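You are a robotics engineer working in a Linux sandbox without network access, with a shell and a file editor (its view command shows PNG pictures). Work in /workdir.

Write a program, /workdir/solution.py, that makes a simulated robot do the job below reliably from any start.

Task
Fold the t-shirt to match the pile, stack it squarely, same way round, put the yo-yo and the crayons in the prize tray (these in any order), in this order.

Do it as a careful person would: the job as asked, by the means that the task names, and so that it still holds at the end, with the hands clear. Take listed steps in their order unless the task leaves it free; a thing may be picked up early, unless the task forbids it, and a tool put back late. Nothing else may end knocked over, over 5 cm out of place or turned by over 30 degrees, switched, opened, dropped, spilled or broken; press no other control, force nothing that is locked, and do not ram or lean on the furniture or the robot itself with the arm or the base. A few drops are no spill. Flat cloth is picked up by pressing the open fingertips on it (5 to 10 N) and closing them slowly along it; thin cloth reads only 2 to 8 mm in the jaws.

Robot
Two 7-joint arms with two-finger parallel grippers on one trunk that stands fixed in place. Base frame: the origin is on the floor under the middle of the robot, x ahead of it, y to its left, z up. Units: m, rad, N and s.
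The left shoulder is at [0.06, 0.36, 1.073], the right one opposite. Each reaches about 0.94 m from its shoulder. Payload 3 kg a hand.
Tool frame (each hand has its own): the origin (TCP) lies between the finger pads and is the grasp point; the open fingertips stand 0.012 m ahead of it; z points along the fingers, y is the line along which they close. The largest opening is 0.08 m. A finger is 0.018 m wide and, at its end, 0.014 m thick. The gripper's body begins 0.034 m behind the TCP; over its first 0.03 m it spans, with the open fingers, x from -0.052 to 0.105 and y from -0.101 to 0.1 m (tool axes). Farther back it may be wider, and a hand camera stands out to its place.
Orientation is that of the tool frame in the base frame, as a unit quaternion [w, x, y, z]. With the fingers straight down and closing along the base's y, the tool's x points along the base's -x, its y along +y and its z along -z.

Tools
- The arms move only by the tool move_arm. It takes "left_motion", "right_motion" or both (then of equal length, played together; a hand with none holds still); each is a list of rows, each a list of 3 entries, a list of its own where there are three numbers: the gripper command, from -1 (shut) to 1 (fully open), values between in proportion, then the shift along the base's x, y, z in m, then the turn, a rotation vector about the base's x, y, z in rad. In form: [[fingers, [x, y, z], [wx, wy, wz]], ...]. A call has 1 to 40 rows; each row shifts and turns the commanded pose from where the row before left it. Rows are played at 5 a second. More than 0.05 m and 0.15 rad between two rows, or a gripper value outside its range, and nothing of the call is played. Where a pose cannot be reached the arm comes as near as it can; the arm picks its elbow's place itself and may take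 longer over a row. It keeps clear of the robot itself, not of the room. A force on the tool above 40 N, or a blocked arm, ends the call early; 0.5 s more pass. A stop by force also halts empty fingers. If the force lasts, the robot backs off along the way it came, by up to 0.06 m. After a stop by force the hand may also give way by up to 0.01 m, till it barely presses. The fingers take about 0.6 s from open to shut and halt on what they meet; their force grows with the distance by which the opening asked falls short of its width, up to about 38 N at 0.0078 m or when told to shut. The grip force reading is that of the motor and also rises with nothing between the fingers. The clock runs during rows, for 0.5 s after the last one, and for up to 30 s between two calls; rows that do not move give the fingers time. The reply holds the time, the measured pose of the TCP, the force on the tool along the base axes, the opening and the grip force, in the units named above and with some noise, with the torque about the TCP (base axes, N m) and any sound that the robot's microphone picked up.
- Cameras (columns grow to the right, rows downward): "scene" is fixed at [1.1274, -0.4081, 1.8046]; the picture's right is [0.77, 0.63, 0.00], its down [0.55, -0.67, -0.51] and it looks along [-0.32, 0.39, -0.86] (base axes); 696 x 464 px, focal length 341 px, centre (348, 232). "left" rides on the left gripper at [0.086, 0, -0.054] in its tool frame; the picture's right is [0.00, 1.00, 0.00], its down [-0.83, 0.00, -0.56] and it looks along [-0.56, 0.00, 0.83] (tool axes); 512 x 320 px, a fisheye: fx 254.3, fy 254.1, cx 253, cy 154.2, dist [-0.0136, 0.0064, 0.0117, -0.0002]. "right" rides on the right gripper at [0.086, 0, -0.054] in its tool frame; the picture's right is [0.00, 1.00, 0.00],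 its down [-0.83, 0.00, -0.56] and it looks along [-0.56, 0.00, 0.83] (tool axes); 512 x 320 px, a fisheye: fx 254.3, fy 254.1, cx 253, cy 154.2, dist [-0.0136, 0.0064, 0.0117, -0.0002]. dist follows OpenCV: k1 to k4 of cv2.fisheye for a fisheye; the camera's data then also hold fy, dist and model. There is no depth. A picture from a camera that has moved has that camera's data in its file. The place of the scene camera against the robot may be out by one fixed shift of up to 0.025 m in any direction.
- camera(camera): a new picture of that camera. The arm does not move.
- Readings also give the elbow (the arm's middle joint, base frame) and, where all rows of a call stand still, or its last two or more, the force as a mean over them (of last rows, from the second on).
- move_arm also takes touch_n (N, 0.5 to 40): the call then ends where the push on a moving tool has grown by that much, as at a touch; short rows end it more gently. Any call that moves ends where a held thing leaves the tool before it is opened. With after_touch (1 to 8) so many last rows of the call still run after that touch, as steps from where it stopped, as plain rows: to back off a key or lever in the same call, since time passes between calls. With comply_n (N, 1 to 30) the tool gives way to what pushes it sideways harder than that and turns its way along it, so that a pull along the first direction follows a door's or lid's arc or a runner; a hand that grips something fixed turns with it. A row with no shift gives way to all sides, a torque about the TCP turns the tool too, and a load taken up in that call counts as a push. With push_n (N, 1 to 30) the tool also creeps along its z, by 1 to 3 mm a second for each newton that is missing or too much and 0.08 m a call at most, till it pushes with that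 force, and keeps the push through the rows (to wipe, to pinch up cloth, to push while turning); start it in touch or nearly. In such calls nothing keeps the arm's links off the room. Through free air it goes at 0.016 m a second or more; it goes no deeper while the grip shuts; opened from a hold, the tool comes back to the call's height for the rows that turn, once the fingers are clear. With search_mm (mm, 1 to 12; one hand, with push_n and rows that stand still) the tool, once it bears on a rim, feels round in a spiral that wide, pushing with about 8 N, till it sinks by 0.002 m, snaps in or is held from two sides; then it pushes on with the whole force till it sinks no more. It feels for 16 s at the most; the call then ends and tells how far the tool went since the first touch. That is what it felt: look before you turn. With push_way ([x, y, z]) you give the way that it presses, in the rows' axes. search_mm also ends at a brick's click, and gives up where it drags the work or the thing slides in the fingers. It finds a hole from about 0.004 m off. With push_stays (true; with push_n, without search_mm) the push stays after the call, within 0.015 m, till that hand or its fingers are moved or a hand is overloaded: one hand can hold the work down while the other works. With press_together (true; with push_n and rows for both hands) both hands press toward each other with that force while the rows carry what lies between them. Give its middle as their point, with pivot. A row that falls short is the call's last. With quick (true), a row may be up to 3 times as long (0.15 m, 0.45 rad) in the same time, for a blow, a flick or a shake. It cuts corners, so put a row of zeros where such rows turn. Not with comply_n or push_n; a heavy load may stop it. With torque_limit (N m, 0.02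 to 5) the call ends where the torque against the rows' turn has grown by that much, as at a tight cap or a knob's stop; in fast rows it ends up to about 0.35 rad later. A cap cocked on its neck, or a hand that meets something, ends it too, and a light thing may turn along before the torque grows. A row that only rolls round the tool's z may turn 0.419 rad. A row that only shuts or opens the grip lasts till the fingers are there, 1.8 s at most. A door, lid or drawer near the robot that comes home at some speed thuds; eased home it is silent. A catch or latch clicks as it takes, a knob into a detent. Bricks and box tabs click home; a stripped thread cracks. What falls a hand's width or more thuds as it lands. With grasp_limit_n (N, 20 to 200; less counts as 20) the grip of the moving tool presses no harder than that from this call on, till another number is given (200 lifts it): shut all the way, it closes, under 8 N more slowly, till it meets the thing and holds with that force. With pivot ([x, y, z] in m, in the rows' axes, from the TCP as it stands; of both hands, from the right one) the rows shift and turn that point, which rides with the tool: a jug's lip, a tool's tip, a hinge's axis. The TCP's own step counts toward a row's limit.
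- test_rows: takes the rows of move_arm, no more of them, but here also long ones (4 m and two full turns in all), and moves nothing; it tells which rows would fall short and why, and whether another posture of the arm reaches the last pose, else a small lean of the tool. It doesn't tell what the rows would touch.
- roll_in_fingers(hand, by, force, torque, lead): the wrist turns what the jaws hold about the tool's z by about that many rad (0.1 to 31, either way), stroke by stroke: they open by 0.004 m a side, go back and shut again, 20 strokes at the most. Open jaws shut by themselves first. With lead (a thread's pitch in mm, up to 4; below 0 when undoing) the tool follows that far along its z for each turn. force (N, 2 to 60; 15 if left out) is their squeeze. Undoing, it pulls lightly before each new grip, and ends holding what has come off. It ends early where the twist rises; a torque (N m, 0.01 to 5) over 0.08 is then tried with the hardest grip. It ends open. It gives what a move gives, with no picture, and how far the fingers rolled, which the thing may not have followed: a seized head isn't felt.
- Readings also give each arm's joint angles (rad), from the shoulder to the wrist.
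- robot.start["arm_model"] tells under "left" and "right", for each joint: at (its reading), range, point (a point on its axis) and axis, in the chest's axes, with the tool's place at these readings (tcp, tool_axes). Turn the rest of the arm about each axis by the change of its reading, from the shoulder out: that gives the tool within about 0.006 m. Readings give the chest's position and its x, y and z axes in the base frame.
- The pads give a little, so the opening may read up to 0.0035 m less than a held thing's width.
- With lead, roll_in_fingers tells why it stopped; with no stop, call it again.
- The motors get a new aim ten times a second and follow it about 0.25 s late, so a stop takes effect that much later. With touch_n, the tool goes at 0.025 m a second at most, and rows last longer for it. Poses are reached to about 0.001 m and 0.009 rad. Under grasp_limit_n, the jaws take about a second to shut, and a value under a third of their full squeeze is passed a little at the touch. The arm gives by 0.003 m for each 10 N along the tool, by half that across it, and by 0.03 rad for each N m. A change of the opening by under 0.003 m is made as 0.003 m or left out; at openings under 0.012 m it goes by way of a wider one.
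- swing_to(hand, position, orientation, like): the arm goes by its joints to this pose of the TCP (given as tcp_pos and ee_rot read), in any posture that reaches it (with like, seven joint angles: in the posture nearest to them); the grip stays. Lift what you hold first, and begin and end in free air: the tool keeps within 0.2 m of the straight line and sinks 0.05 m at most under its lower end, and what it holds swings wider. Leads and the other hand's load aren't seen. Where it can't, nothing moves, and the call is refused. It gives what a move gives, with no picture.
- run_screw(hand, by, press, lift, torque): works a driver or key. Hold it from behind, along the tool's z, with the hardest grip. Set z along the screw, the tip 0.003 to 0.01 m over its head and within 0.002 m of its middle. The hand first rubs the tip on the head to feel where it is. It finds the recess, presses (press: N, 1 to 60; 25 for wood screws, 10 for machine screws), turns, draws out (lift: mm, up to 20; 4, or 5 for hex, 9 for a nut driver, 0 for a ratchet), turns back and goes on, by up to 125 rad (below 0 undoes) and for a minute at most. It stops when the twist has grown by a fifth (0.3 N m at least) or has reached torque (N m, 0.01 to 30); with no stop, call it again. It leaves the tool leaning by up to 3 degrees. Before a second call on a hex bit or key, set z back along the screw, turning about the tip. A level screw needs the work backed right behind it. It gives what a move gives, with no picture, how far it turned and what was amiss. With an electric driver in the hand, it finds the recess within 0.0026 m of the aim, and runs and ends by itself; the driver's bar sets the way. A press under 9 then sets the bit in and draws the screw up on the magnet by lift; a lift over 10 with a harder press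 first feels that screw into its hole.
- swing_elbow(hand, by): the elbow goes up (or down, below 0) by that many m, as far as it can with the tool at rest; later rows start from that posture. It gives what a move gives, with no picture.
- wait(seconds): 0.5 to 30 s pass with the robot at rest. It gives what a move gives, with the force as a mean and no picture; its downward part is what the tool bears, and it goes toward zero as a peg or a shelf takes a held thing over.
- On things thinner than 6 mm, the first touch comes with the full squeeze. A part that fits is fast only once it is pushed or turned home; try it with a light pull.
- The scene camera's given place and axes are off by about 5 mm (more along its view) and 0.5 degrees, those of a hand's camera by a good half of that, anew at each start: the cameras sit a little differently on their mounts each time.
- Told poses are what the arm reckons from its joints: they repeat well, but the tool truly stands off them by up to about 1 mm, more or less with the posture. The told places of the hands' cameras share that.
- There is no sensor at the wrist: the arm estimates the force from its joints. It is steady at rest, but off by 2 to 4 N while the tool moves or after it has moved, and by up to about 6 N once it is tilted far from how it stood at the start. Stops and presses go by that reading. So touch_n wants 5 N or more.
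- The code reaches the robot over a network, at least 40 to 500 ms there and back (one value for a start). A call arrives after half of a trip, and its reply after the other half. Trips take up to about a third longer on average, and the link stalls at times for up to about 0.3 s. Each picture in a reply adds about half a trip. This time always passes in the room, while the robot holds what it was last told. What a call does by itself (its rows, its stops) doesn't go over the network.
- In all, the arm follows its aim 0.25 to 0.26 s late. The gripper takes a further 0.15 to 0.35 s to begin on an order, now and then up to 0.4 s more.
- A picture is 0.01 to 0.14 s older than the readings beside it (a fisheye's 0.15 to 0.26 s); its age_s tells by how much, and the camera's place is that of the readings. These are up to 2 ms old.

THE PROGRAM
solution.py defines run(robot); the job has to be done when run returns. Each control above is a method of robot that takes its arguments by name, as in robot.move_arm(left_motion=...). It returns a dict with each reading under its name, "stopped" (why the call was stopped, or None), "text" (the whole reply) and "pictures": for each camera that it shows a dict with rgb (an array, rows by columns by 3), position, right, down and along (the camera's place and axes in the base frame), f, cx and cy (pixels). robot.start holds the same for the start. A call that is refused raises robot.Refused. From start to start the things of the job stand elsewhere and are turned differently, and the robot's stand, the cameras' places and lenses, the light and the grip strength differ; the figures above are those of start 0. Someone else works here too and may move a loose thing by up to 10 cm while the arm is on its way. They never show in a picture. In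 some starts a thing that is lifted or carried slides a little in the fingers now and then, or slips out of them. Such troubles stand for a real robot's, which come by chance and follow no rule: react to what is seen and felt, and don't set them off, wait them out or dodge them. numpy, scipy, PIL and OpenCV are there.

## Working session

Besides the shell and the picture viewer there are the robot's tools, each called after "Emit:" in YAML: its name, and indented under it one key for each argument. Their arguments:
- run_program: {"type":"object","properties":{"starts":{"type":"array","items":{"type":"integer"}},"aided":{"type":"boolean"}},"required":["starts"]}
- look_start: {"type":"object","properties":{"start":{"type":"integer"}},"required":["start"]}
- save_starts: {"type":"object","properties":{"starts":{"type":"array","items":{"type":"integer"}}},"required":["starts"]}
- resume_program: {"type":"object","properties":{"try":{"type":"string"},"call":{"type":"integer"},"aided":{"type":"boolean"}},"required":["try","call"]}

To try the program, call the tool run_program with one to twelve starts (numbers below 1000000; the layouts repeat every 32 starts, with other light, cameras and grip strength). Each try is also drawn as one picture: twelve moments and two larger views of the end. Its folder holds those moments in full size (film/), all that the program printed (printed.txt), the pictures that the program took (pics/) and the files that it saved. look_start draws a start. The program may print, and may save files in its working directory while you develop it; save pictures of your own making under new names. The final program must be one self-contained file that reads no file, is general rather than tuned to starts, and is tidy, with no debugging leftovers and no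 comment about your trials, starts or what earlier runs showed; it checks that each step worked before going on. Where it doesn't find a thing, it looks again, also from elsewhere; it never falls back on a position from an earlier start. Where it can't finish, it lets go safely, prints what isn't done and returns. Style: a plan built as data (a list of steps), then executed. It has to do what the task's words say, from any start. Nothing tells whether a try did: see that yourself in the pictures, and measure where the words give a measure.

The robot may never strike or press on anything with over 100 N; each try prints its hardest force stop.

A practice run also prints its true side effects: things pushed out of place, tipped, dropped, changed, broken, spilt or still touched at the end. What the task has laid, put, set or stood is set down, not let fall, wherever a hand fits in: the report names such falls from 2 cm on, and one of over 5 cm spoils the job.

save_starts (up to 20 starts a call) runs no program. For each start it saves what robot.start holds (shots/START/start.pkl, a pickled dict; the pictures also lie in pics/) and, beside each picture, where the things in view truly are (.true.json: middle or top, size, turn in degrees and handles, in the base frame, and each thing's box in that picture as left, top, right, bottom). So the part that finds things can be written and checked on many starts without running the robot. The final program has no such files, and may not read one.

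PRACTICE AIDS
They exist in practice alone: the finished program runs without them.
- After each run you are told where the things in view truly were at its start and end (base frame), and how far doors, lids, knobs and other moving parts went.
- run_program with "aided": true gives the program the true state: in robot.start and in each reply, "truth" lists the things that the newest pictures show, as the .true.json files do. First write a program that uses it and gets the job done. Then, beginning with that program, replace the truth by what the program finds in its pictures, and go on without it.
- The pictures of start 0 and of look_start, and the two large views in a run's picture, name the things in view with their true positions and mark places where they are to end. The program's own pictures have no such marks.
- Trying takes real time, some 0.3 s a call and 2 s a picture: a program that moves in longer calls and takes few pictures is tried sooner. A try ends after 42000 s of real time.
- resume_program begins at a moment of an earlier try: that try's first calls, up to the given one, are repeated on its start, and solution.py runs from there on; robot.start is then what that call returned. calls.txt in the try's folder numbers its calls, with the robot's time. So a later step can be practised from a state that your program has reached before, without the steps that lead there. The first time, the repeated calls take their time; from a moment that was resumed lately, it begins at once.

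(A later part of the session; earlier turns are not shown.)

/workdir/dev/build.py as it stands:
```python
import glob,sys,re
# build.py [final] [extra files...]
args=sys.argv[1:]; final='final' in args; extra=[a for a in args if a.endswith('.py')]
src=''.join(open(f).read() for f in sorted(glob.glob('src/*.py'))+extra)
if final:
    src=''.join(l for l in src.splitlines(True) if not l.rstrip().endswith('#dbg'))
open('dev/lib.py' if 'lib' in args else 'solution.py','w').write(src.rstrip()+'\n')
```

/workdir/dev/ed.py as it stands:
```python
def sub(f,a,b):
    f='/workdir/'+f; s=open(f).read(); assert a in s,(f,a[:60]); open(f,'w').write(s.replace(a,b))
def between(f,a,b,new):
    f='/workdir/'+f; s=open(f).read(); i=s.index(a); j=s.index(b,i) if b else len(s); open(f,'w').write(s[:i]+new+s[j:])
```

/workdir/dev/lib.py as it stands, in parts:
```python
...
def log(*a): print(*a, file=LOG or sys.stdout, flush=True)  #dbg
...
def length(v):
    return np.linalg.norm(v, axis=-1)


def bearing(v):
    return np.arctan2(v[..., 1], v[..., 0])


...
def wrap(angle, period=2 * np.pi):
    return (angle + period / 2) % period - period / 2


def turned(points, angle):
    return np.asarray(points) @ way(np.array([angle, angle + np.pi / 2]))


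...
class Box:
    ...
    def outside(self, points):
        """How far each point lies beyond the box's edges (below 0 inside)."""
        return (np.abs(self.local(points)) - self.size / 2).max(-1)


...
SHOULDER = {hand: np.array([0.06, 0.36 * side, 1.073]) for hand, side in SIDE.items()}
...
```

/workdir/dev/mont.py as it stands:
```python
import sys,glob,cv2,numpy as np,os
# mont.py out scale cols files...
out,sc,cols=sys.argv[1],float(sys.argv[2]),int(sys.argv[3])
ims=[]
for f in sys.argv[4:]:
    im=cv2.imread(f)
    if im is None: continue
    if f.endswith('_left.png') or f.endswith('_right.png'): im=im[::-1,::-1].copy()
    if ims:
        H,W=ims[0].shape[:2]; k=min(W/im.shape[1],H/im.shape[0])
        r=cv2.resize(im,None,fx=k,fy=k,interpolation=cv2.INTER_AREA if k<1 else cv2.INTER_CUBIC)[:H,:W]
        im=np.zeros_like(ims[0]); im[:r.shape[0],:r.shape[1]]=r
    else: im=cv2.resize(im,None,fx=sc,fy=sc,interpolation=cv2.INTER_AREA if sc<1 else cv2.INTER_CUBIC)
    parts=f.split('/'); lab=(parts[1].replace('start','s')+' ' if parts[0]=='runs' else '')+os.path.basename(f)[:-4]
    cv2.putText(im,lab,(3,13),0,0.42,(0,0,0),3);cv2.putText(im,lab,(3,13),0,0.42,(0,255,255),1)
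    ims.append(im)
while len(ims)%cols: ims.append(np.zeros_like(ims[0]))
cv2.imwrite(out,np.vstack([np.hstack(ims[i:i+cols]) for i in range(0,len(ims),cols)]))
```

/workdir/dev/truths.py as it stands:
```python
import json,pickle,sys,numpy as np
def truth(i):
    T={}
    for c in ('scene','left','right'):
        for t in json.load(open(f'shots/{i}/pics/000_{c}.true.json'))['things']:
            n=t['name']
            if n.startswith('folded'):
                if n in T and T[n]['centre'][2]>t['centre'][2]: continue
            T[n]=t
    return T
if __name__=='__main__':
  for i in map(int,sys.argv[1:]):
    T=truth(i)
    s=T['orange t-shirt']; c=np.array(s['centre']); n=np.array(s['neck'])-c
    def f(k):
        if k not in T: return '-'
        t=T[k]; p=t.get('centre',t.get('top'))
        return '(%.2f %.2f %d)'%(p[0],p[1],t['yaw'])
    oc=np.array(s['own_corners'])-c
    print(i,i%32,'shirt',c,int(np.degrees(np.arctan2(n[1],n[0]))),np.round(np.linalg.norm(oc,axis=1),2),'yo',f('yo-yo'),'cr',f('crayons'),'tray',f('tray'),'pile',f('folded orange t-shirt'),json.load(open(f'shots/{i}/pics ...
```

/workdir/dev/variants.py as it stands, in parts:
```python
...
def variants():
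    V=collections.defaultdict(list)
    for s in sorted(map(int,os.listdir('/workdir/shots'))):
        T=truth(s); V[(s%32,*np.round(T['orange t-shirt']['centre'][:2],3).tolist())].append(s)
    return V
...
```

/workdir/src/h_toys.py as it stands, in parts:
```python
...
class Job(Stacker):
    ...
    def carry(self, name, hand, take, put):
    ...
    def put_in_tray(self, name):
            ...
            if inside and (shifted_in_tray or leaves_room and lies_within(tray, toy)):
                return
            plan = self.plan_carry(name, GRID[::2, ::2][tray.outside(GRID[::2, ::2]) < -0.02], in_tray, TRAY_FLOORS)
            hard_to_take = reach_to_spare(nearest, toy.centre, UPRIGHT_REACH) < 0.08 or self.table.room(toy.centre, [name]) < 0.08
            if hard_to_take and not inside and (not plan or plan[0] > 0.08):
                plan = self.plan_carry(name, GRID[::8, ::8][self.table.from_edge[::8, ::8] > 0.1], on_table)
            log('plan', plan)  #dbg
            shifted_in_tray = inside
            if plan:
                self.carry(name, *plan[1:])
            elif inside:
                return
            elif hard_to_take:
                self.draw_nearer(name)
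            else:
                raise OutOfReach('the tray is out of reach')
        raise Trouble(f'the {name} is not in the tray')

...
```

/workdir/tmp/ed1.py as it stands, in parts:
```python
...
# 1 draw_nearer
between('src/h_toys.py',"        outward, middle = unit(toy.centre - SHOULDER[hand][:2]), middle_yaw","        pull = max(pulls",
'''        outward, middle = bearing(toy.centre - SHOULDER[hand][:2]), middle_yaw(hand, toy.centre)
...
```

```bash
cd /workdir && for s in 76 346 1033 1056; do echo == $s; grep -n "^final\|  strip\|^pile\|^berth" tmp/f_start$s/log.txt | cut -c1-260 | head -7; done; grep -c '!' tmp/all.txt; grep '!' tmp/all.txt | grep "All done" | cut -c1-200; cat dev/fake.py
```

```text
== 76
21:pile Box(centre=array([ 0.476, -0.472]), size=array([0.239, 0.215]), angle=np.float64(-0.22905129482277253))
22:berth Box(centre=array([ 0.476, -0.332]), size=array([0.239, 0.215]), angle=np.float64(0.07094870517722746))
124:   strip Box(centre=array([0.568, 0.039]), size=array([0.469, 0.185]), angle=np.float64(-1.6357842101368534)) widths [np.float64(0.175), np.float64(0.178), np.float64(0.178), np.float64(0.181), np.float64(0.184)] print [ 0.253 -0.014] 0.086 0.092
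128:berth Box(centre=array([ 0.476, -0.332]), size=array([0.239, 0.215]), angle=np.float64(0.07094870517722746)) [0. 0.] [np.float64(0.29), np.float64(0.34), np.float64(0.39), np.float64(0.42), np.float64(0.43), np.float64(0.43), np.float64(0.46), np.float64(0
137:pile Box(centre=array([ 0.482, -0.337]), size=array([0.24 , 0.216]), angle=np.float64(0.06297752215775843))
153:final [0.24  0.216] [-0.111 -0.099] [0.114 0.1  ] size [0.225 0.199] out/edge/mid/turn [ 0.001  0.009  0.008 -0.003] widths [0.198 0.198 0.198]
== 346
21:pile Box(centre=array([ 0.531, -0.393]), size=array([0.24 , 0.215]), angle=np.float64(0.048577215093643655))
22:berth Box(centre=array([ 0.511, -0.333]), size=array([0.24 , 0.215]), angle=np.float64(0.19857721509364365))
110:   strip Box(centre=array([0.578, 0.036]), size=array([0.471, 0.194]), angle=np.float64(-1.636147353147373)) widths [np.float64(0.193), np.float64(0.191), np.float64(0.189), np.float64(0.193), np.float64(0.192)] print [ 0.253 -0.01 ] 0.093 0.097
114:berth Box(centre=array([ 0.511, -0.333]), size=array([0.24 , 0.215]), angle=np.float64(0.048577215093643655)) [0. 0.] [np.float64(0.29), np.float64(0.32), np.float64(0.41), np.float64(0.36), np.float64(0.38), np.float64(0.42), np.float64(0.4), np.float64(0
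122:pile Box(centre=array([ 0.518, -0.337]), size=array([0.24 , 0.216]), angle=np.float64(0.054171913171465746))
138:final [0.24  0.216] [-0.112 -0.099] [0.114 0.1  ] size [0.226 0.199] out/edge/mid/turn [ 0.001  0.009  0.005 -0.007] widths [0.198 0.198 0.197]
== 1033
21:pile Box(centre=array([ 0.514, -0.492]), size=array([0.239, 0.215]), angle=np.float64(0.17526597693423396))
22:berth Box(centre=array([ 0.474, -0.392]), size=array([0.239, 0.215]), angle=np.float64(0.325265976934234))
124:   strip Box(centre=array([ 0.573, -0.01 ]), size=array([0.471, 0.189]), angle=np.float64(-1.6279686994227116)) widths [np.float64(0.18), np.float64(0.181), np.float64(0.185), np.float64(0.187), np.float64(0.188)] print [ 0.253 -0.009] 0.088 0.095
128:berth Box(centre=array([ 0.474, -0.412]), size=array([0.239, 0.215]), angle=np.float64(0.325265976934234)) [0. 0.] [np.float64(0.28), np.float64(0.35), np.float64(0.38), np.float64(0.46), np.float64(0.39), np.float64(0.42), np.float64(0.44), np.float64(0.4
137:pile Box(centre=array([ 0.482, -0.413]), size=array([0.239, 0.215]), angle=np.float64(0.31670964157689374))
153:final [0.239 0.215] [-0.111 -0.099] [0.114 0.099] size [0.225 0.199] out/edge/mid/turn [0.001 0.008 0.004 0.001] widths [0.198 0.198 0.198]
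== 1056
21:pile Box(centre=array([ 0.701, -0.387]), size=array([0.239, 0.215]), angle=np.float64(-0.13956282376754814))
22:berth Box(centre=array([ 0.661, -0.187]), size=array([0.239, 0.215]), angle=np.float64(0.46043717623245184))
120:   strip Box(centre=array([0.666, 0.217]), size=array([0.471, 0.184]), angle=np.float64(-1.692982727708947)) widths [np.float64(0.183), np.float64(0.183), np.float64(0.181), np.float64(0.182), np.float64(0.181)] print [ 0.253 -0.013] 0.089 0.092
124:berth Box(centre=array([ 0.661, -0.187]), size=array([0.239, 0.215]), angle=np.float64(0.3104371762324518)) [0. 0.] [np.float64(0.39), np.float64(0.5), np.float64(0.47), np.float64(0.51), np.float64(0.55), np.float64(0.51), np.float64(0.55), np.float64(0.5
133:pile Box(centre=array([ 0.672, -0.189]), size=array([0.239, 0.214]), angle=np.float64(0.29903996721838144))
149:final [0.239 0.214] [-0.113 -0.099] [0.113 0.099] size [0.226 0.198] out/edge/mid/turn [0.001 0.008 0.008 0.002] widths [0.197 0.197 0.197]
156:final [0.239 0.214] [-0.113 -0.099] [0.113 0.099] size [0.226 0.198] out/edge/mid/turn [0.001 0.008 0.008 0.002] widths [0.197 0.197 0.197]
10
34 25s sim452 yr17 diag flat side strip one!edge turned cr17 cr37 yr21 toys2 off[0.014 0.006] All done.
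40 30s sim425 cr17 yr17 diag flat side strip one!edge turned cr17 cr29 yr21 toys2 off[0.014 0.006] All done.
72 27s sim401 cr17 yr17 diag flat side strip one!edge turned cr21 yr21 toys2 off[0.014 0.005] All done.
1057 25s sim425 cr17 yr17 diag flat side strip one!edge turned cr17 cr37 yr21 toys2 off[0.014 0.005] All done.
1058 34s sim382 yr17 diag!yo-yo flat side strip turned cl17 cr21 yr21 toys2 off[0.013 0.004] All done.
"""kinematic stand-in with painted pictures and a geometric cloth, to catch coding errors and check planning on all stands"""
import numpy as np,pickle,cv2
from scipy.spatial.transform import Rotation as R
import lib
from lib import *
from truths import truth
COL={'table':(130,175,135),'cloth':(205,115,45),'yo-yo':(200,35,35),'crayons':(30,90,190),'tray':(110,50,170),'white':(225,225,225)}
MAT=np.stack(np.meshgrid(np.arange(-.47,.01,.003),np.arange(-.27,.27,.003)),-1).reshape(-1,2)
MAT=MAT[[cv2.pointPolygonTest(np.float32(PATTERN),p.tolist(),False)>0 for p in MAT]]
PRINT=(np.abs(MAT-PRINT_MIDDLE)<[.035,.06]).all(1)
class Fake:
    class Refused(Exception): pass
    def __init__(s,start):
        s.start=pickle.load(open(f'/workdir/shots/{start}/start.pkl','rb')); s.d=dict(s.start); T=truth(start); rng=np.random.default_rng(start)
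        P=lambda k:np.array(T[k].get('centre',T[k].get('top'))[:2]); A=lambda k:np.radians(T[k]['yaw']); F='folded orange t-shirt'; L='pizza box leaflet'; H='orange t-shirt'
        s.zt=T['yo-yo']['foot_top_z'][0]
        pairs=[(P(H),(-.135,.36)),(P('tray'),(.15,-.3))]+([(P(F),(-.16,-.33))] if F in T else [])+([(P(L),(.255,.33))]*3 if L in T else [])
        a,b=(np.array(x) for x in zip(*pairs)); ang=np.angle(((a-a.mean(0))@[1,1j]*np.conj((b-b.mean(0))@[1,1j])).sum())
        s.table=Box(a.mean(0)-turned(b.mean(0),ang),np.array([.7,1.2]),ang)
        s.th={'yo-yo':Box(P('yo-yo'),np.array([.054,.054]),0),'crayons':Box(P('crayons'),np.array([.092,.04]),A('crayons')),'tray':Box(P('tray'),np.array([.17,.12]),A('tray')),
              'pile':Box(P(F),np.array([.232,.208]),A(F)+np.pi/2) if F in T else Box(s.table.place([-.16,rng.uniform(-.38,-.28)]),np.array([.232,.208]),ang+rng.uniform(-.25,.25))}
        s.leaf=Box(s.table.place([.255,.33]),np.array([.193,.42]),ang)
        while min(s.leaf.outside(s.th[k].corners()).min() for k in TOYS)<.03: s.leaf.centre=s.leaf.centre+.005*way(ang)
        tip=np.array(T[H]['own_corners'][3][:2]); s.xy=P(H)+turned(MAT-[-.2,0],0)*.25; k=length(MAT-SLEEVE)<.15
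        s.xy[k]=tip+turned(MAT[k]-SLEEVE,bearing(tip-P(H))-1.45)*.7
        s.state='heap'; s.up=False; s.held={}; s.toy={}; s.top=0; s.events=[]; s.rel={}; s.side=1
    def floor(s,p): return s.zt+.041*(s.th['pile'].outside(p[:2])<0)
    def wait(s,seconds): return s.d
    def move_arm(s,touch_n=None,grasp_limit_n=None,push_n=None,push_way=None,**kw):
        d=s.d=dict(s.d,stopped=None,text=''); assert len({len(v) for v in kw.values()})==1
        for k,rows in kw.items():
            h=k[:-7]; p=np.array(d[h+'_tcp_pos']); r=R.from_quat(np.roll(d[h+'_ee_rot'],-1)); assert 1<=len(rows)<=40
            for g,dp,dr in rows[:6] if touch_n==5 and len(kw)==2 else rows:
                assert np.linalg.norm(dp)<=0.05 and np.linalg.norm(dr)<=0.15,(dp,dr)
                p=p+dp; r=R.from_rotvec(dr)*r
                if h in s.held: s.top=max(s.top,p[2]-s.zt)
                for n in TOYS:
                    if push_n and length(s.th[n].centre-p[:2])<.04: s.th[n].centre=s.th[n].centre+dp[:2]
                if touch_n==18:
                    b=s.th['pile']
                    if b.outside((p-dp)[:2])<.0105:
                        t=r.as_matrix()[:2,1]; slip=(.9 if length(r.as_matrix()[:2,2])>.35 else .3)*((p[:2]+turned(b.centre-(p-dp)[:2],dr[2])-b.centre)@t)*t
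                        f=lambda q:p[:2]+turned(q-(p-dp)[:2],dr[2])-slip
                        if b.outside(s.xy.mean(0))<0: s.xy=f(s.xy)
                        b.centre=f(b.centre); b.angle+=dr[2]
                elif touch_n==5 and any(b.outside(p[:2])<0 and p[2]<s.zt+HEIGHT[n]+.012 for n,b in s.th.items() if n in TOYS): d['stopped']='touch'; break
                elif touch_n and p[2]<s.floor(p)+0.012: p[2]=s.floor(p)+0.012; d['stopped']='touch'; break
            yaw=bearing(r.as_matrix()[:,1]); w=(g+1)*.04
            if g==-1 and h not in s.held and h not in s.toy and grasp_limit_n:
                n=[n for n in TOYS if length(s.th[n].centre-p[:2])<.028]
                if n: s.toy[h]=(n[0],s.th[n[0]].angle-yaw)
                elif length(s.xy-p[:2]).min()<.01: s.held[h]=(p[:2],yaw)
                else: s.events.append('miss')
            if h in s.toy:
                n,a=s.toy[h]; s.th[n].centre=p[:2]; s.th[n].angle=a+yaw; w=max(w,s.th[n].size[1])
                if g>-1: del s.toy[h]; s.events.append('%s%s%.0f'%(n[0],h[0],1e3*(p[2]-s.zt)))
            if h in s.held:
                w=max(w,.006 if s.state=='strip' else .003)
                if s.state=='heap' and s.top>.4 and p[2]<s.zt+.06:
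                    u=unit(np.array(rows[len(rows)//2][1][:2])); m=turned(MAT-SLEEVE,-bearing(SLEEVE-HEM*[1,-1])); m[:,1]=np.clip(m[:,1],-.08,.08)
                    s.xy=p[:2]+turned(m*[.97,1]+[.02,0],bearing(u)); s.state='cone'; s.held[h]=(p[:2],yaw)
                if g>-1: s.rel[h]=(*s.held.pop(h),p[:2],yaw)
            d[h+'_tcp_pos']=p.tolist(); d[h+'_ee_rot']=np.roll(r.as_quat(),1).tolist(); d[h+'_gripper_width']=w
        if s.rel and not s.held: s.released(list(s.rel.values())); s.rel={}; s.top=0
        d['clock']+=0.7+0.2*len(rows)
        return d
    def released(s,G):
        a=np.array([g[0] for g in G]); b=np.array([g[2] for g in G])
        if len(G)==1:
            if s.state=='bundle' and s.top>.2:
                u=unit(s.xy.mean(0)-a[0]); n=turned(u,np.pi/2); s.xy-=2*np.outer((s.xy-a[0])@n,n); s.up=True; s.state='turned'
            s.xy=b[0]+turned(s.xy-a[0],G[0][3]-G[0][1]); s.events.append('one')
        elif s.top<.2 and s.state!='turned':
            n=turned(unit(a[1]-a[0]),np.pi/2); n*=np.sign((s.xy.mean(0)-a[0])@n); e=np.minimum((s.xy-a[0])@n,0); s.xy-=2*np.outer(e,n); s.state={'flat':'side','side':'strip'}.get(s.state,s.state); s.events.append(s.state)
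        else:
            src=s.xy
            if s.state in('cone','diag','flat'):
                a=np.array([MAT[(length(s.xy-q)+(0 if s.state=='cone' else s.under)).argmin()] for q in a]); src=MAT
            m=turned(src-a[0],-bearing(a[1]-a[0])); s.under=m[:,1]*np.sign(m[PRINT,1].mean())<-.01; ang=bearing(b[1]-b[0])
            m[:,1]=(np.abs(m[:,1])-.015)*np.sign(turned(s.last-b[0],-ang)[1]); s.xy=b[0]+turned(m,ang)
            s.state={'cone':'diag','diag':'flat','strip':'turned'}.get(s.state,s.state); s.up=True; s.events.append(s.state)
        bad=[n for n,b in [*s.th.items(),('leaf',s.leaf)] if b.outside(s.xy).min()<-.008 and not(n=='pile' and s.state=='turned')]+['edge']*int(s.table.outside(s.xy).max()>.03)
        if bad: s.events[-1]+='!'+'+'.join(bad)
    def test_rows(s,**kw):
        for rows in kw.values():
            assert len(rows)<=40 and sum(np.linalg.norm(r[1]) for r in rows)<4 and sum(np.linalg.norm(r[2]) for r in rows)<12.5
        assert len({len(v) for v in kw.values()})==1
        T=[np.array(s.d[k[:-7]+'_tcp_pos'])+np.cumsum([r[1] for r in rows],0) for k,rows in kw.items()]; s.last=np.mean([t[-5,:2] for t in T],0)
        return {'text':'every row is in reach'}
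    def camera(s,camera):
        shot=dict(s.start['pictures'][camera])
        if camera=='scene': return {'pictures':{'scene':shot}}
        M=R.from_quat(np.roll(s.d[camera+'_ee_rot'],-1)).as_matrix()
        shot.update(position=s.d[camera+'_tcp_pos']+M@CAMERA_PLACE,right=M[:,1],down=M@unit([-.83,0,-.56]),along=M@unit([-.56,0,.83]))
        pic=Picture(shot); im=np.full((320,512,3),150,np.uint8); px=lambda p:np.int32(np.rint(np.stack(pic.pixels(p),-1)))
        def poly(c,z,k): cv2.fillPoly(im,[px(at_height(along_edges(c,.01),s.zt+z))],COL[k])
        poly(s.table.corners(),0,'table'); poly(s.leaf.corners(),0,'white')
        for n,b in reversed(s.th.items()):
            for z in np.linspace(0,HEIGHT.get(n,.041),4): poly(b.centre+.027*way(np.arange(16)*np.pi/8) if n=='yo-yo' else b.corners(),z,'cloth' if n=='pile' else n)
        b=s.th['pile']; poly(Box(b.place([-.035,0]),np.array([.07,.12]),b.angle).corners(),.041,'white')
        pts=np.c_[s.table.place(np.clip(s.table.local(s.xy),-s.table.size/2-.005,s.table.size/2+.005)),s.zt+.004+.049*(b.outside(s.xy)<0)]
        for k,sel in (('cloth',slice(None)),('white',PRINT&s.up)):
            m=np.zeros((320,512),np.uint8); q=px(pts[sel]); q=q[(q>=0).all(1)&(q<[512,320]).all(1)]; m[q[:,1],q[:,0]]=1
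            im[cv2.morphologyEx(m,cv2.MORPH_CLOSE,np.ones((5,5)))>0]=COL[k]
        im[255:,110:145]=im[255:,360:395]=225
        return {'pictures':{camera:dict(shot,rgb=im)}}
```

```bash
cd /workdir && python3 dev/build.py lib && OMP_NUM_THREADS=1 python3 dev/t_fake.py 2 0 | cut -c1-300; python3 dev/build.py; cp -r src old/src_034
```

```text
2 30s sim387 cr17 yr17 diag flat side strip one turned cr21 yr21 toys2 off[0.013 0.005] All done.
0 40s sim671 yl17 yl17 diag flat side strip one turned cl17 cr29 cr29 yl17 yr37 yr37 toys2 off[0.014 0.004] Trouble: the crayons is not in the tray|Trouble: no hand gets at the crayons|Trouble: no hand gets at the crayons|Trouble: no hand gets at the crayons|Trouble: no hand gets at the crayons|Trou
```

```bash
cd /workdir && grep -n "found\|^carry\|trouble\|STEP\|^plan " tmp/f_start0/log.txt | sed -n '/put the cray/,$p' | cut -c1-200 | head -44; python3 dev/mont.py tmp/m.png 2 6 $(ls tmp/f_start0/o0*.png | sed -n '18,35p')
```

```text
186:STEP put the crayons in the tray
189:   found tray Box(centre=array([ 0.966, -0.322]), size=array([0.18 , 0.136]), angle=np.float64(1.0146300205421277))
192:   found crayons Box(centre=array([0.944, 0.381]), size=array([0.096, 0.056]), angle=np.float64(1.7257930678963216))
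193:plan None
201:   found tray Box(centre=array([ 0.965, -0.322]), size=array([0.179, 0.136]), angle=np.float64(1.0141970571279082))
204:   found crayons Box(centre=array([0.84 , 0.347]), size=array([0.097, 0.05 ]), angle=np.float64(1.7234456578429849))
205:plan (np.float64(0.025541721038323285), 'left', array([ 0.84 ,  0.347,  0.758, -1.418,  0.015, -0.099]), array([ 0.64 , -0.1  ,  0.758, -1.434,  0.014, -0.099]))
206:carry crayons left [ 0.84   0.347  0.758 -1.418  0.015 -0.099] [ 0.64  -0.1    0.758 -1.434  0.014 -0.099]
218:   found tray Box(centre=array([ 0.965, -0.322]), size=array([0.179, 0.136]), angle=np.float64(1.0141970571279082))
221:   found crayons Box(centre=array([ 0.64, -0.1 ]), size=array([0.096, 0.043]), angle=np.float64(1.6951513272827368))
222:plan (np.float64(0.23660410476837668), 'right', array([ 0.638, -0.079,  0.758,  1.695,  0.087, -0.695]), array([ 0.924, -0.347,  0.77 ,  3.227,  0.697,  0.059]))
223:carry crayons right [ 0.638 -0.079  0.758  1.695  0.087 -0.695] [ 0.924 -0.347  0.77   3.227  0.697  0.059]
235:   found tray Box(centre=array([ 0.965, -0.322]), size=array([0.179, 0.136]), angle=np.float64(1.0164888404039758))
238:   found crayons Box(centre=array([ 0.922, -0.347]), size=array([0.103, 0.041]), angle=np.float64(0.11065722283572099))
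239:plan (np.float64(0.5323356570837343), 'right', array([ 0.899, -0.35 ,  0.758,  3.252,  0.696,  0.077]), array([ 0.922, -0.347,  0.77 ,  3.227,  0.697,  0.06 ]))
240:carry crayons right [ 0.899 -0.35   0.758  3.252  0.696  0.077] [ 0.922 -0.347  0.77   3.227  0.697  0.06 ]
252:   found tray Box(centre=array([ 0.965, -0.322]), size=array([0.179, 0.136]), angle=np.float64(1.0164888404039758))
255:   found crayons Box(centre=array([ 0.922, -0.347]), size=array([0.103, 0.042]), angle=np.float64(0.06442683939011465))
256:STEP put the yo-yo in the tray
259:   found tray Box(centre=array([ 0.965, -0.322]), size=array([0.179, 0.136]), angle=np.float64(1.0164888404039758))
262:   found yo-yo Box(centre=array([0.82 , 0.481]), size=array([0.06 , 0.052]), angle=np.float64(0.0))
263:plan (np.float64(0.008314146210044195), 'left', array([ 0.82 ,  0.481,  0.758, -0.524, -0.   ,  0.   ]), array([ 0.64 , -0.1  ,  0.758, -0.534, -0.   ,  0.   ]))
264:carry yo-yo left [ 0.82   0.481  0.758 -0.524 -0.     0.   ] [ 0.64  -0.1    0.758 -0.534 -0.     0.   ]
276:   found tray Box(centre=array([ 0.965, -0.322]), size=array([0.179, 0.136]), angle=np.float64(1.0164888404039758))
279:   found yo-yo Box(centre=array([ 0.64, -0.1 ]), size=array([0.053, 0.053]), angle=np.float64(0.7853981633974483))
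280:plan (np.float64(0.2683775641473257), 'right', array([ 0.643, -0.09 ,  0.758,  1.309, -0.181, -0.676]), array([ 0.931, -0.28 ,  0.778,  2.627,  0.609, -0.345]))
281:carry yo-yo right [ 0.643 -0.09   0.758  1.309 -0.181 -0.676] [ 0.931 -0.28   0.778  2.627  0.609 -0.345]
293:   found tray Box(centre=array([ 0.965, -0.322]), size=array([0.179, 0.136]), angle=np.float64(1.0164888404039758))
296:   found yo-yo Box(centre=array([ 0.93 , -0.279]), size=array([0.07 , 0.052]), angle=np.float64(3.141592653589793))
297:plan (np.float64(0.471486541932227), 'right', array([ 0.915, -0.279,  0.758,  3.142,  0.7  , -0.   ]), array([ 0.926, -0.337,  0.778,  2.927,  0.684, -0.149]))
298:carry yo-yo right [ 0.915 -0.279  0.758  3.142  0.7   -0.   ] [ 0.926 -0.337  0.778  2.927  0.684 -0.149]
310:   found tray Box(centre=array([ 0.965, -0.322]), size=array([0.179, 0.136]), angle=np.float64(1.0141970571279082))
313:   found yo-yo Box(centre=array([ 0.924, -0.336]), size=array([0.067, 0.052]), angle=np.float64(0.0))
314:STEP see that both toys lie in the tray
317:   found tray Box(centre=array([ 0.965, -0.322]), size=array([0.179, 0.136]), angle=np.float64(1.0141970571279082))
324:   found crayons Box(centre=array([ 0.884, -0.345]), size=array([0.07 , 0.025]), angle=np.float64(1.8925468662621194))
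327:trouble the crayons is not in the tray
328:STEP put the crayons in the tray
331:   found tray Box(centre=array([ 0.965, -0.322]), size=array([0.179, 0.136]), angle=np.float64(1.0141970571279082))
338:   found crayons Box(centre=array([ 0.884, -0.345]), size=array([0.07 , 0.025]), angle=np.float64(1.8925468662621194))
341:plan None
343:trouble no hand gets at the crayons
344:STEP put the crayons in the tray
347:   found tray Box(centre=array([ 0.965, -0.322]), size=array([0.179, 0.136]), angle=np.float64(1.0141970571279082))
```

View /workdir/tmp/m.png

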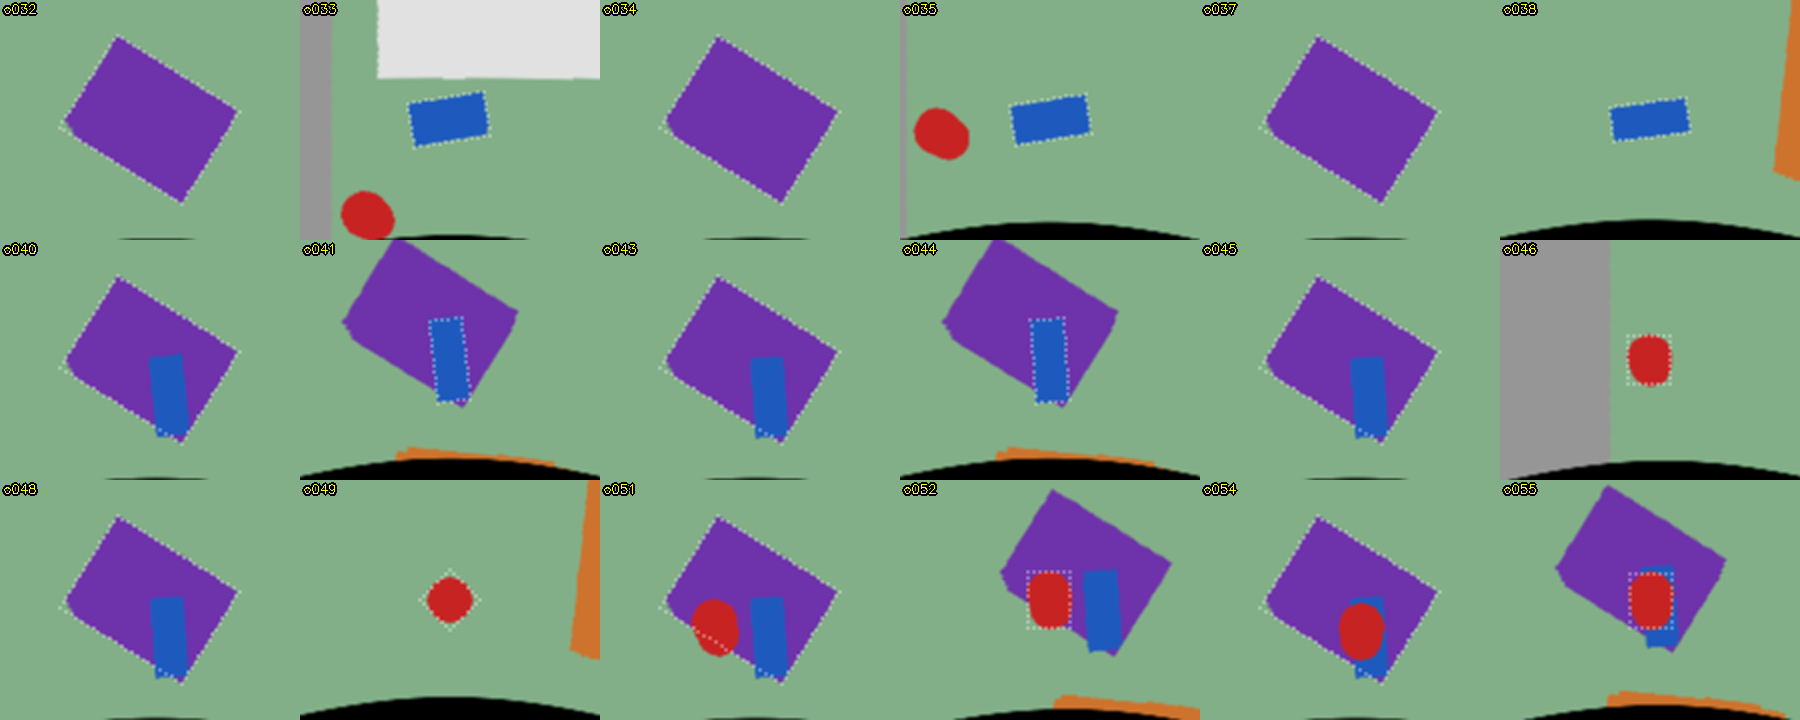

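```bash
cd /workdir && python3 - <<'E'
import sys; sys.path.insert(0,'dev')
from ed import *
sub('dev/fake.py',"s.toy[h]=(n[0],s.th[n[0]].angle-yaw)","s.toy[h]=(n[0],s.th[n[0]].angle-yaw,turned(s.th[n[0]].centre-p[:2],-yaw)*[0,1])")
sub('dev/fake.py',"n,a=s.toy[h]; s.th[n].centre=p[:2];","n,a,o=s.toy[h]; s.th[n].centre=p[:2]+turned(o,yaw);")
sub('src/h_toys.py','''            if plan:
                self.carry(name, *plan[1:])
            elif inside:
                return
            elif hard''','''            if inside and (not plan or plan[0] > 0.25):
                return
            if plan:
                self.carry(name, *plan[1:])
            elif hard''')
E
python3 dev/build.py lib && OMP_NUM_THREADS=1 python3 dev/t_fake.py 46 0 202 31| cut -c1-300; grep -h "^plan " tmp/f_start{0,46,202,31}/log.txt | cut -c1-180
```

```text
46 32s sim348 yl17 one diag flat side strip turned cl17 cr21 yl21 toys2 off[0.013 0.005] All done.
0 34s sim473 yl17 diag flat side strip one turned cl17 cr29 yl17 yr37 toys1 off[0.014 0.004] Trouble: the yo-yo is not in the tray|Trouble: the yo-yo is not in the tray|Not done: see that both toys lie in the tray
202 29s sim464 one diag flat side strip turned cl17 cr37 yl17 yr29 toys2 off[0.016 0.004] All done.
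31 35s sim429 cl17 yr17 diag flat side strip one turned cl17 cr21 yr21 toys2 off[0.014 0.005] All done.
plan None
plan (np.float64(0.013449544221369035), 'left', array([ 0.836,  0.362,  0.758, -1.414,  0.016, -0.099]), array([ 0.64 , -0.1  ,  0.758, -1.434,  0.014, -0.099]))
plan (np.float64(0.2352646420045218), 'right', array([ 0.638, -0.079,  0.758,  1.695,  0.087, -0.695]), array([ 0.924, -0.347,  0.77 ,  3.227,  0.697,  0.059]))
plan (np.float64(0.008410524642515274), 'left', array([ 0.82 ,  0.463,  0.758, -0.524, -0.   ,  0.   ]), array([ 0.64 , -0.1  ,  0.758, -0.534, -0.   ,  0.   ]))
plan (np.float64(0.23946249819251436), 'right', array([ 0.644, -0.09 ,  0.758,  1.309, -0.181, -0.676]), array([ 0.931, -0.28 ,  0.778,  2.627,  0.609, -0.345]))
plan (np.float64(0.039908307426275415), 'left', array([ 0.683,  0.732,  0.756,  1.012, -0.   , -0.   ]), array([ 0.36 ,  0.22 ,  0.756,  1.268, -0.   , -0.   ]))
plan (np.float64(0.027366383662074573), 'right', array([ 0.36 ,  0.219,  0.756,  1.265, -0.   , -0.   ]), array([ 0.75 , -0.15 ,  0.76 , -0.083, -0.   ,  0.   ]))
plan (np.float64(0.017855125579495312), 'left', array([ 0.601,  0.761,  0.756, -0.262,  0.386, -0.104]), array([ 0.765, -0.085,  0.76 , -0.927,  0.24 , -0.32 ]))
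plan None
plan (np.float64(0.013121796647671154), 'left', array([ 0.827,  0.346,  0.751, -1.893,  0.   ,  0.   ]), array([ 0.64 , -0.14 ,  0.751, -1.912,  0.   ,  0.   ]))
plan (np.float64(0.16130444717991183), 'right', array([ 0.647, -0.121,  0.751,  1.219, -0.241, -0.657]), array([ 0.929, -0.396,  0.771,  2.946,  0.687, -0.136]))
plan None
plan (np.float64(0.013255060890176276), 'left', array([ 0.839,  0.224,  0.751, -0.524,  0.087, -0.05 ]), array([ 0.66 , -0.14 ,  0.751, -0.562,  0.085, -0.053]))
plan (np.float64(0.09806359881667312), 'right', array([ 0.665, -0.131,  0.751,  1.047, -0.3  , -0.52 ]), array([ 0.915, -0.465,  0.763,  3.096,  0.599, -0.027]))
plan (np.float64(0.010750310275644158), 'left', array([ 0.719,  0.3  ,  0.752, -0.464, -0.   ,  0.   ]), array([ 0.6  , -0.18 ,  0.752, -0.453, -0.   ,  0.   ]))
plan (np.float64(0.07685763173856264), 'right', array([ 0.581, -0.171,  0.752,  2.678,  0.402, -0.201]), array([ 0.894, -0.462,  0.756,  3.018,  0.447, -0.056]))
plan (np.float64(0.05076541092746455), 'right', array([ 0.8  , -0.307,  0.752,  1.571, -0.   , -0.45 ]), array([ 0.883, -0.532,  0.756,  2.868,  0.433, -0.122]))
```

```bash
cd /workdir && cat dev/variants.py; python3 - <<'E'
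import sys,glob,re
sys.path.insert(0,'dev')
from lib import *
from variants import variants
ev=lambda s:eval(s,{'Box':Box,'array':np.array,'np':np})
R=[]
for v in variants().values():
    t=open(f'tmp/f_start{v[0]}/log.txt').read()
    tr=re.findall('found tray (.*)',t)
    if not tr: continue
    tray=ev(tr[0]); P=[ev(p) for p in re.findall(r'^plan (\(.*)',t,re.M)]; P=[p for p in P if tray.outside(p[3][:2])<0]
    R.append((length(tray.centre-SHOULDER['right'][:2]),v[0],len(v),round(wrap(tray.angle-bearing(tray.centre-SHOULDER['right'][:2]),np.pi),2),[round(float(p[0]),2) for p in P]))
for r in sorted(R)[::-1][:30]: print('%.3f'%r[0],*r[1:])
E
```

```text
import os,sys,collections,numpy as np
sys.path.insert(0,'/workdir/dev')
from truths import truth
def variants():
    V=collections.defaultdict(list)
    for s in sorted(map(int,os.listdir('/workdir/shots'))):
        T=truth(s); V[(s%32,*np.round(T['orange t-shirt']['centre'][:2],3).tolist())].append(s)
    return V
if __name__=='__main__':
    V=variants(); n=collections.Counter(map(len,V.values())); print(len(V),sorted(n.items()))
    if len(sys.argv)>1:
        for l in range(32): print(l,*['%s%s'%(k[1:],v[:1]+[len(v)]) for k,v in V.items() if k[0]==l])
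0.907 0 2 0.97 [0.24, 0.24]
0.906 1056 2 0.97 [0.23, 0.26]
0.901 202 2 1.47 [0.16, 0.1]
0.882 55 2 1.08 [0.09, 0.07]
0.876 37 3 1.56 [0.07, 0.06]
0.875 88 3 -1.53 [0.08, 0.05]
0.873 6 4 1.22 [0.09, 0.06]
0.869 11 4 -1.51 [0.09, 0.07]
0.869 31 2 1.54 [0.08, 0.05]
0.863 1140 1 -1.32 [0.09, 0.05]
0.862 330 1 1.19 [0.1, 0.05]
0.860 75 5 -1.33 [0.08, 0.03]
0.860 52 5 -1.43 [0.08, 0.03]
0.858 1057 1 -1.21 [0.09, 0.03]
0.858 27 2 -0.83 [0.14, 0.02]
0.849 1002 3 1.29 [0.05, 0.06]
0.847 229 1 -1.51 [0.07, 0.04]
0.843 34 4 -0.88 [0.1, 0.01]
0.843 21 8 1.45 [0.04, 0.02]
0.839 104 3 -1.05 [0.09, 0.02]
0.836 40 1 -0.67 [0.08, 0.01]
0.836 78 4 1.17 [0.05, 0.01]
0.836 14 3 1.17 [0.05, 0.01]
0.831 3 11 -0.95 [0.08, 0.01]
0.825 370 2 -1.47 [0.03, 0.02]
0.820 1103 1 -1.05 [0.03, 0.01]
0.820 72 5 -0.58 [0.06, 0.01]
0.819 45 1 -1.35 [0.03, 0.02]
0.818 13 3 -1.35 [0.03, 0.02]
0.816 59 4 -0.66 [0.06, 0.01]
```

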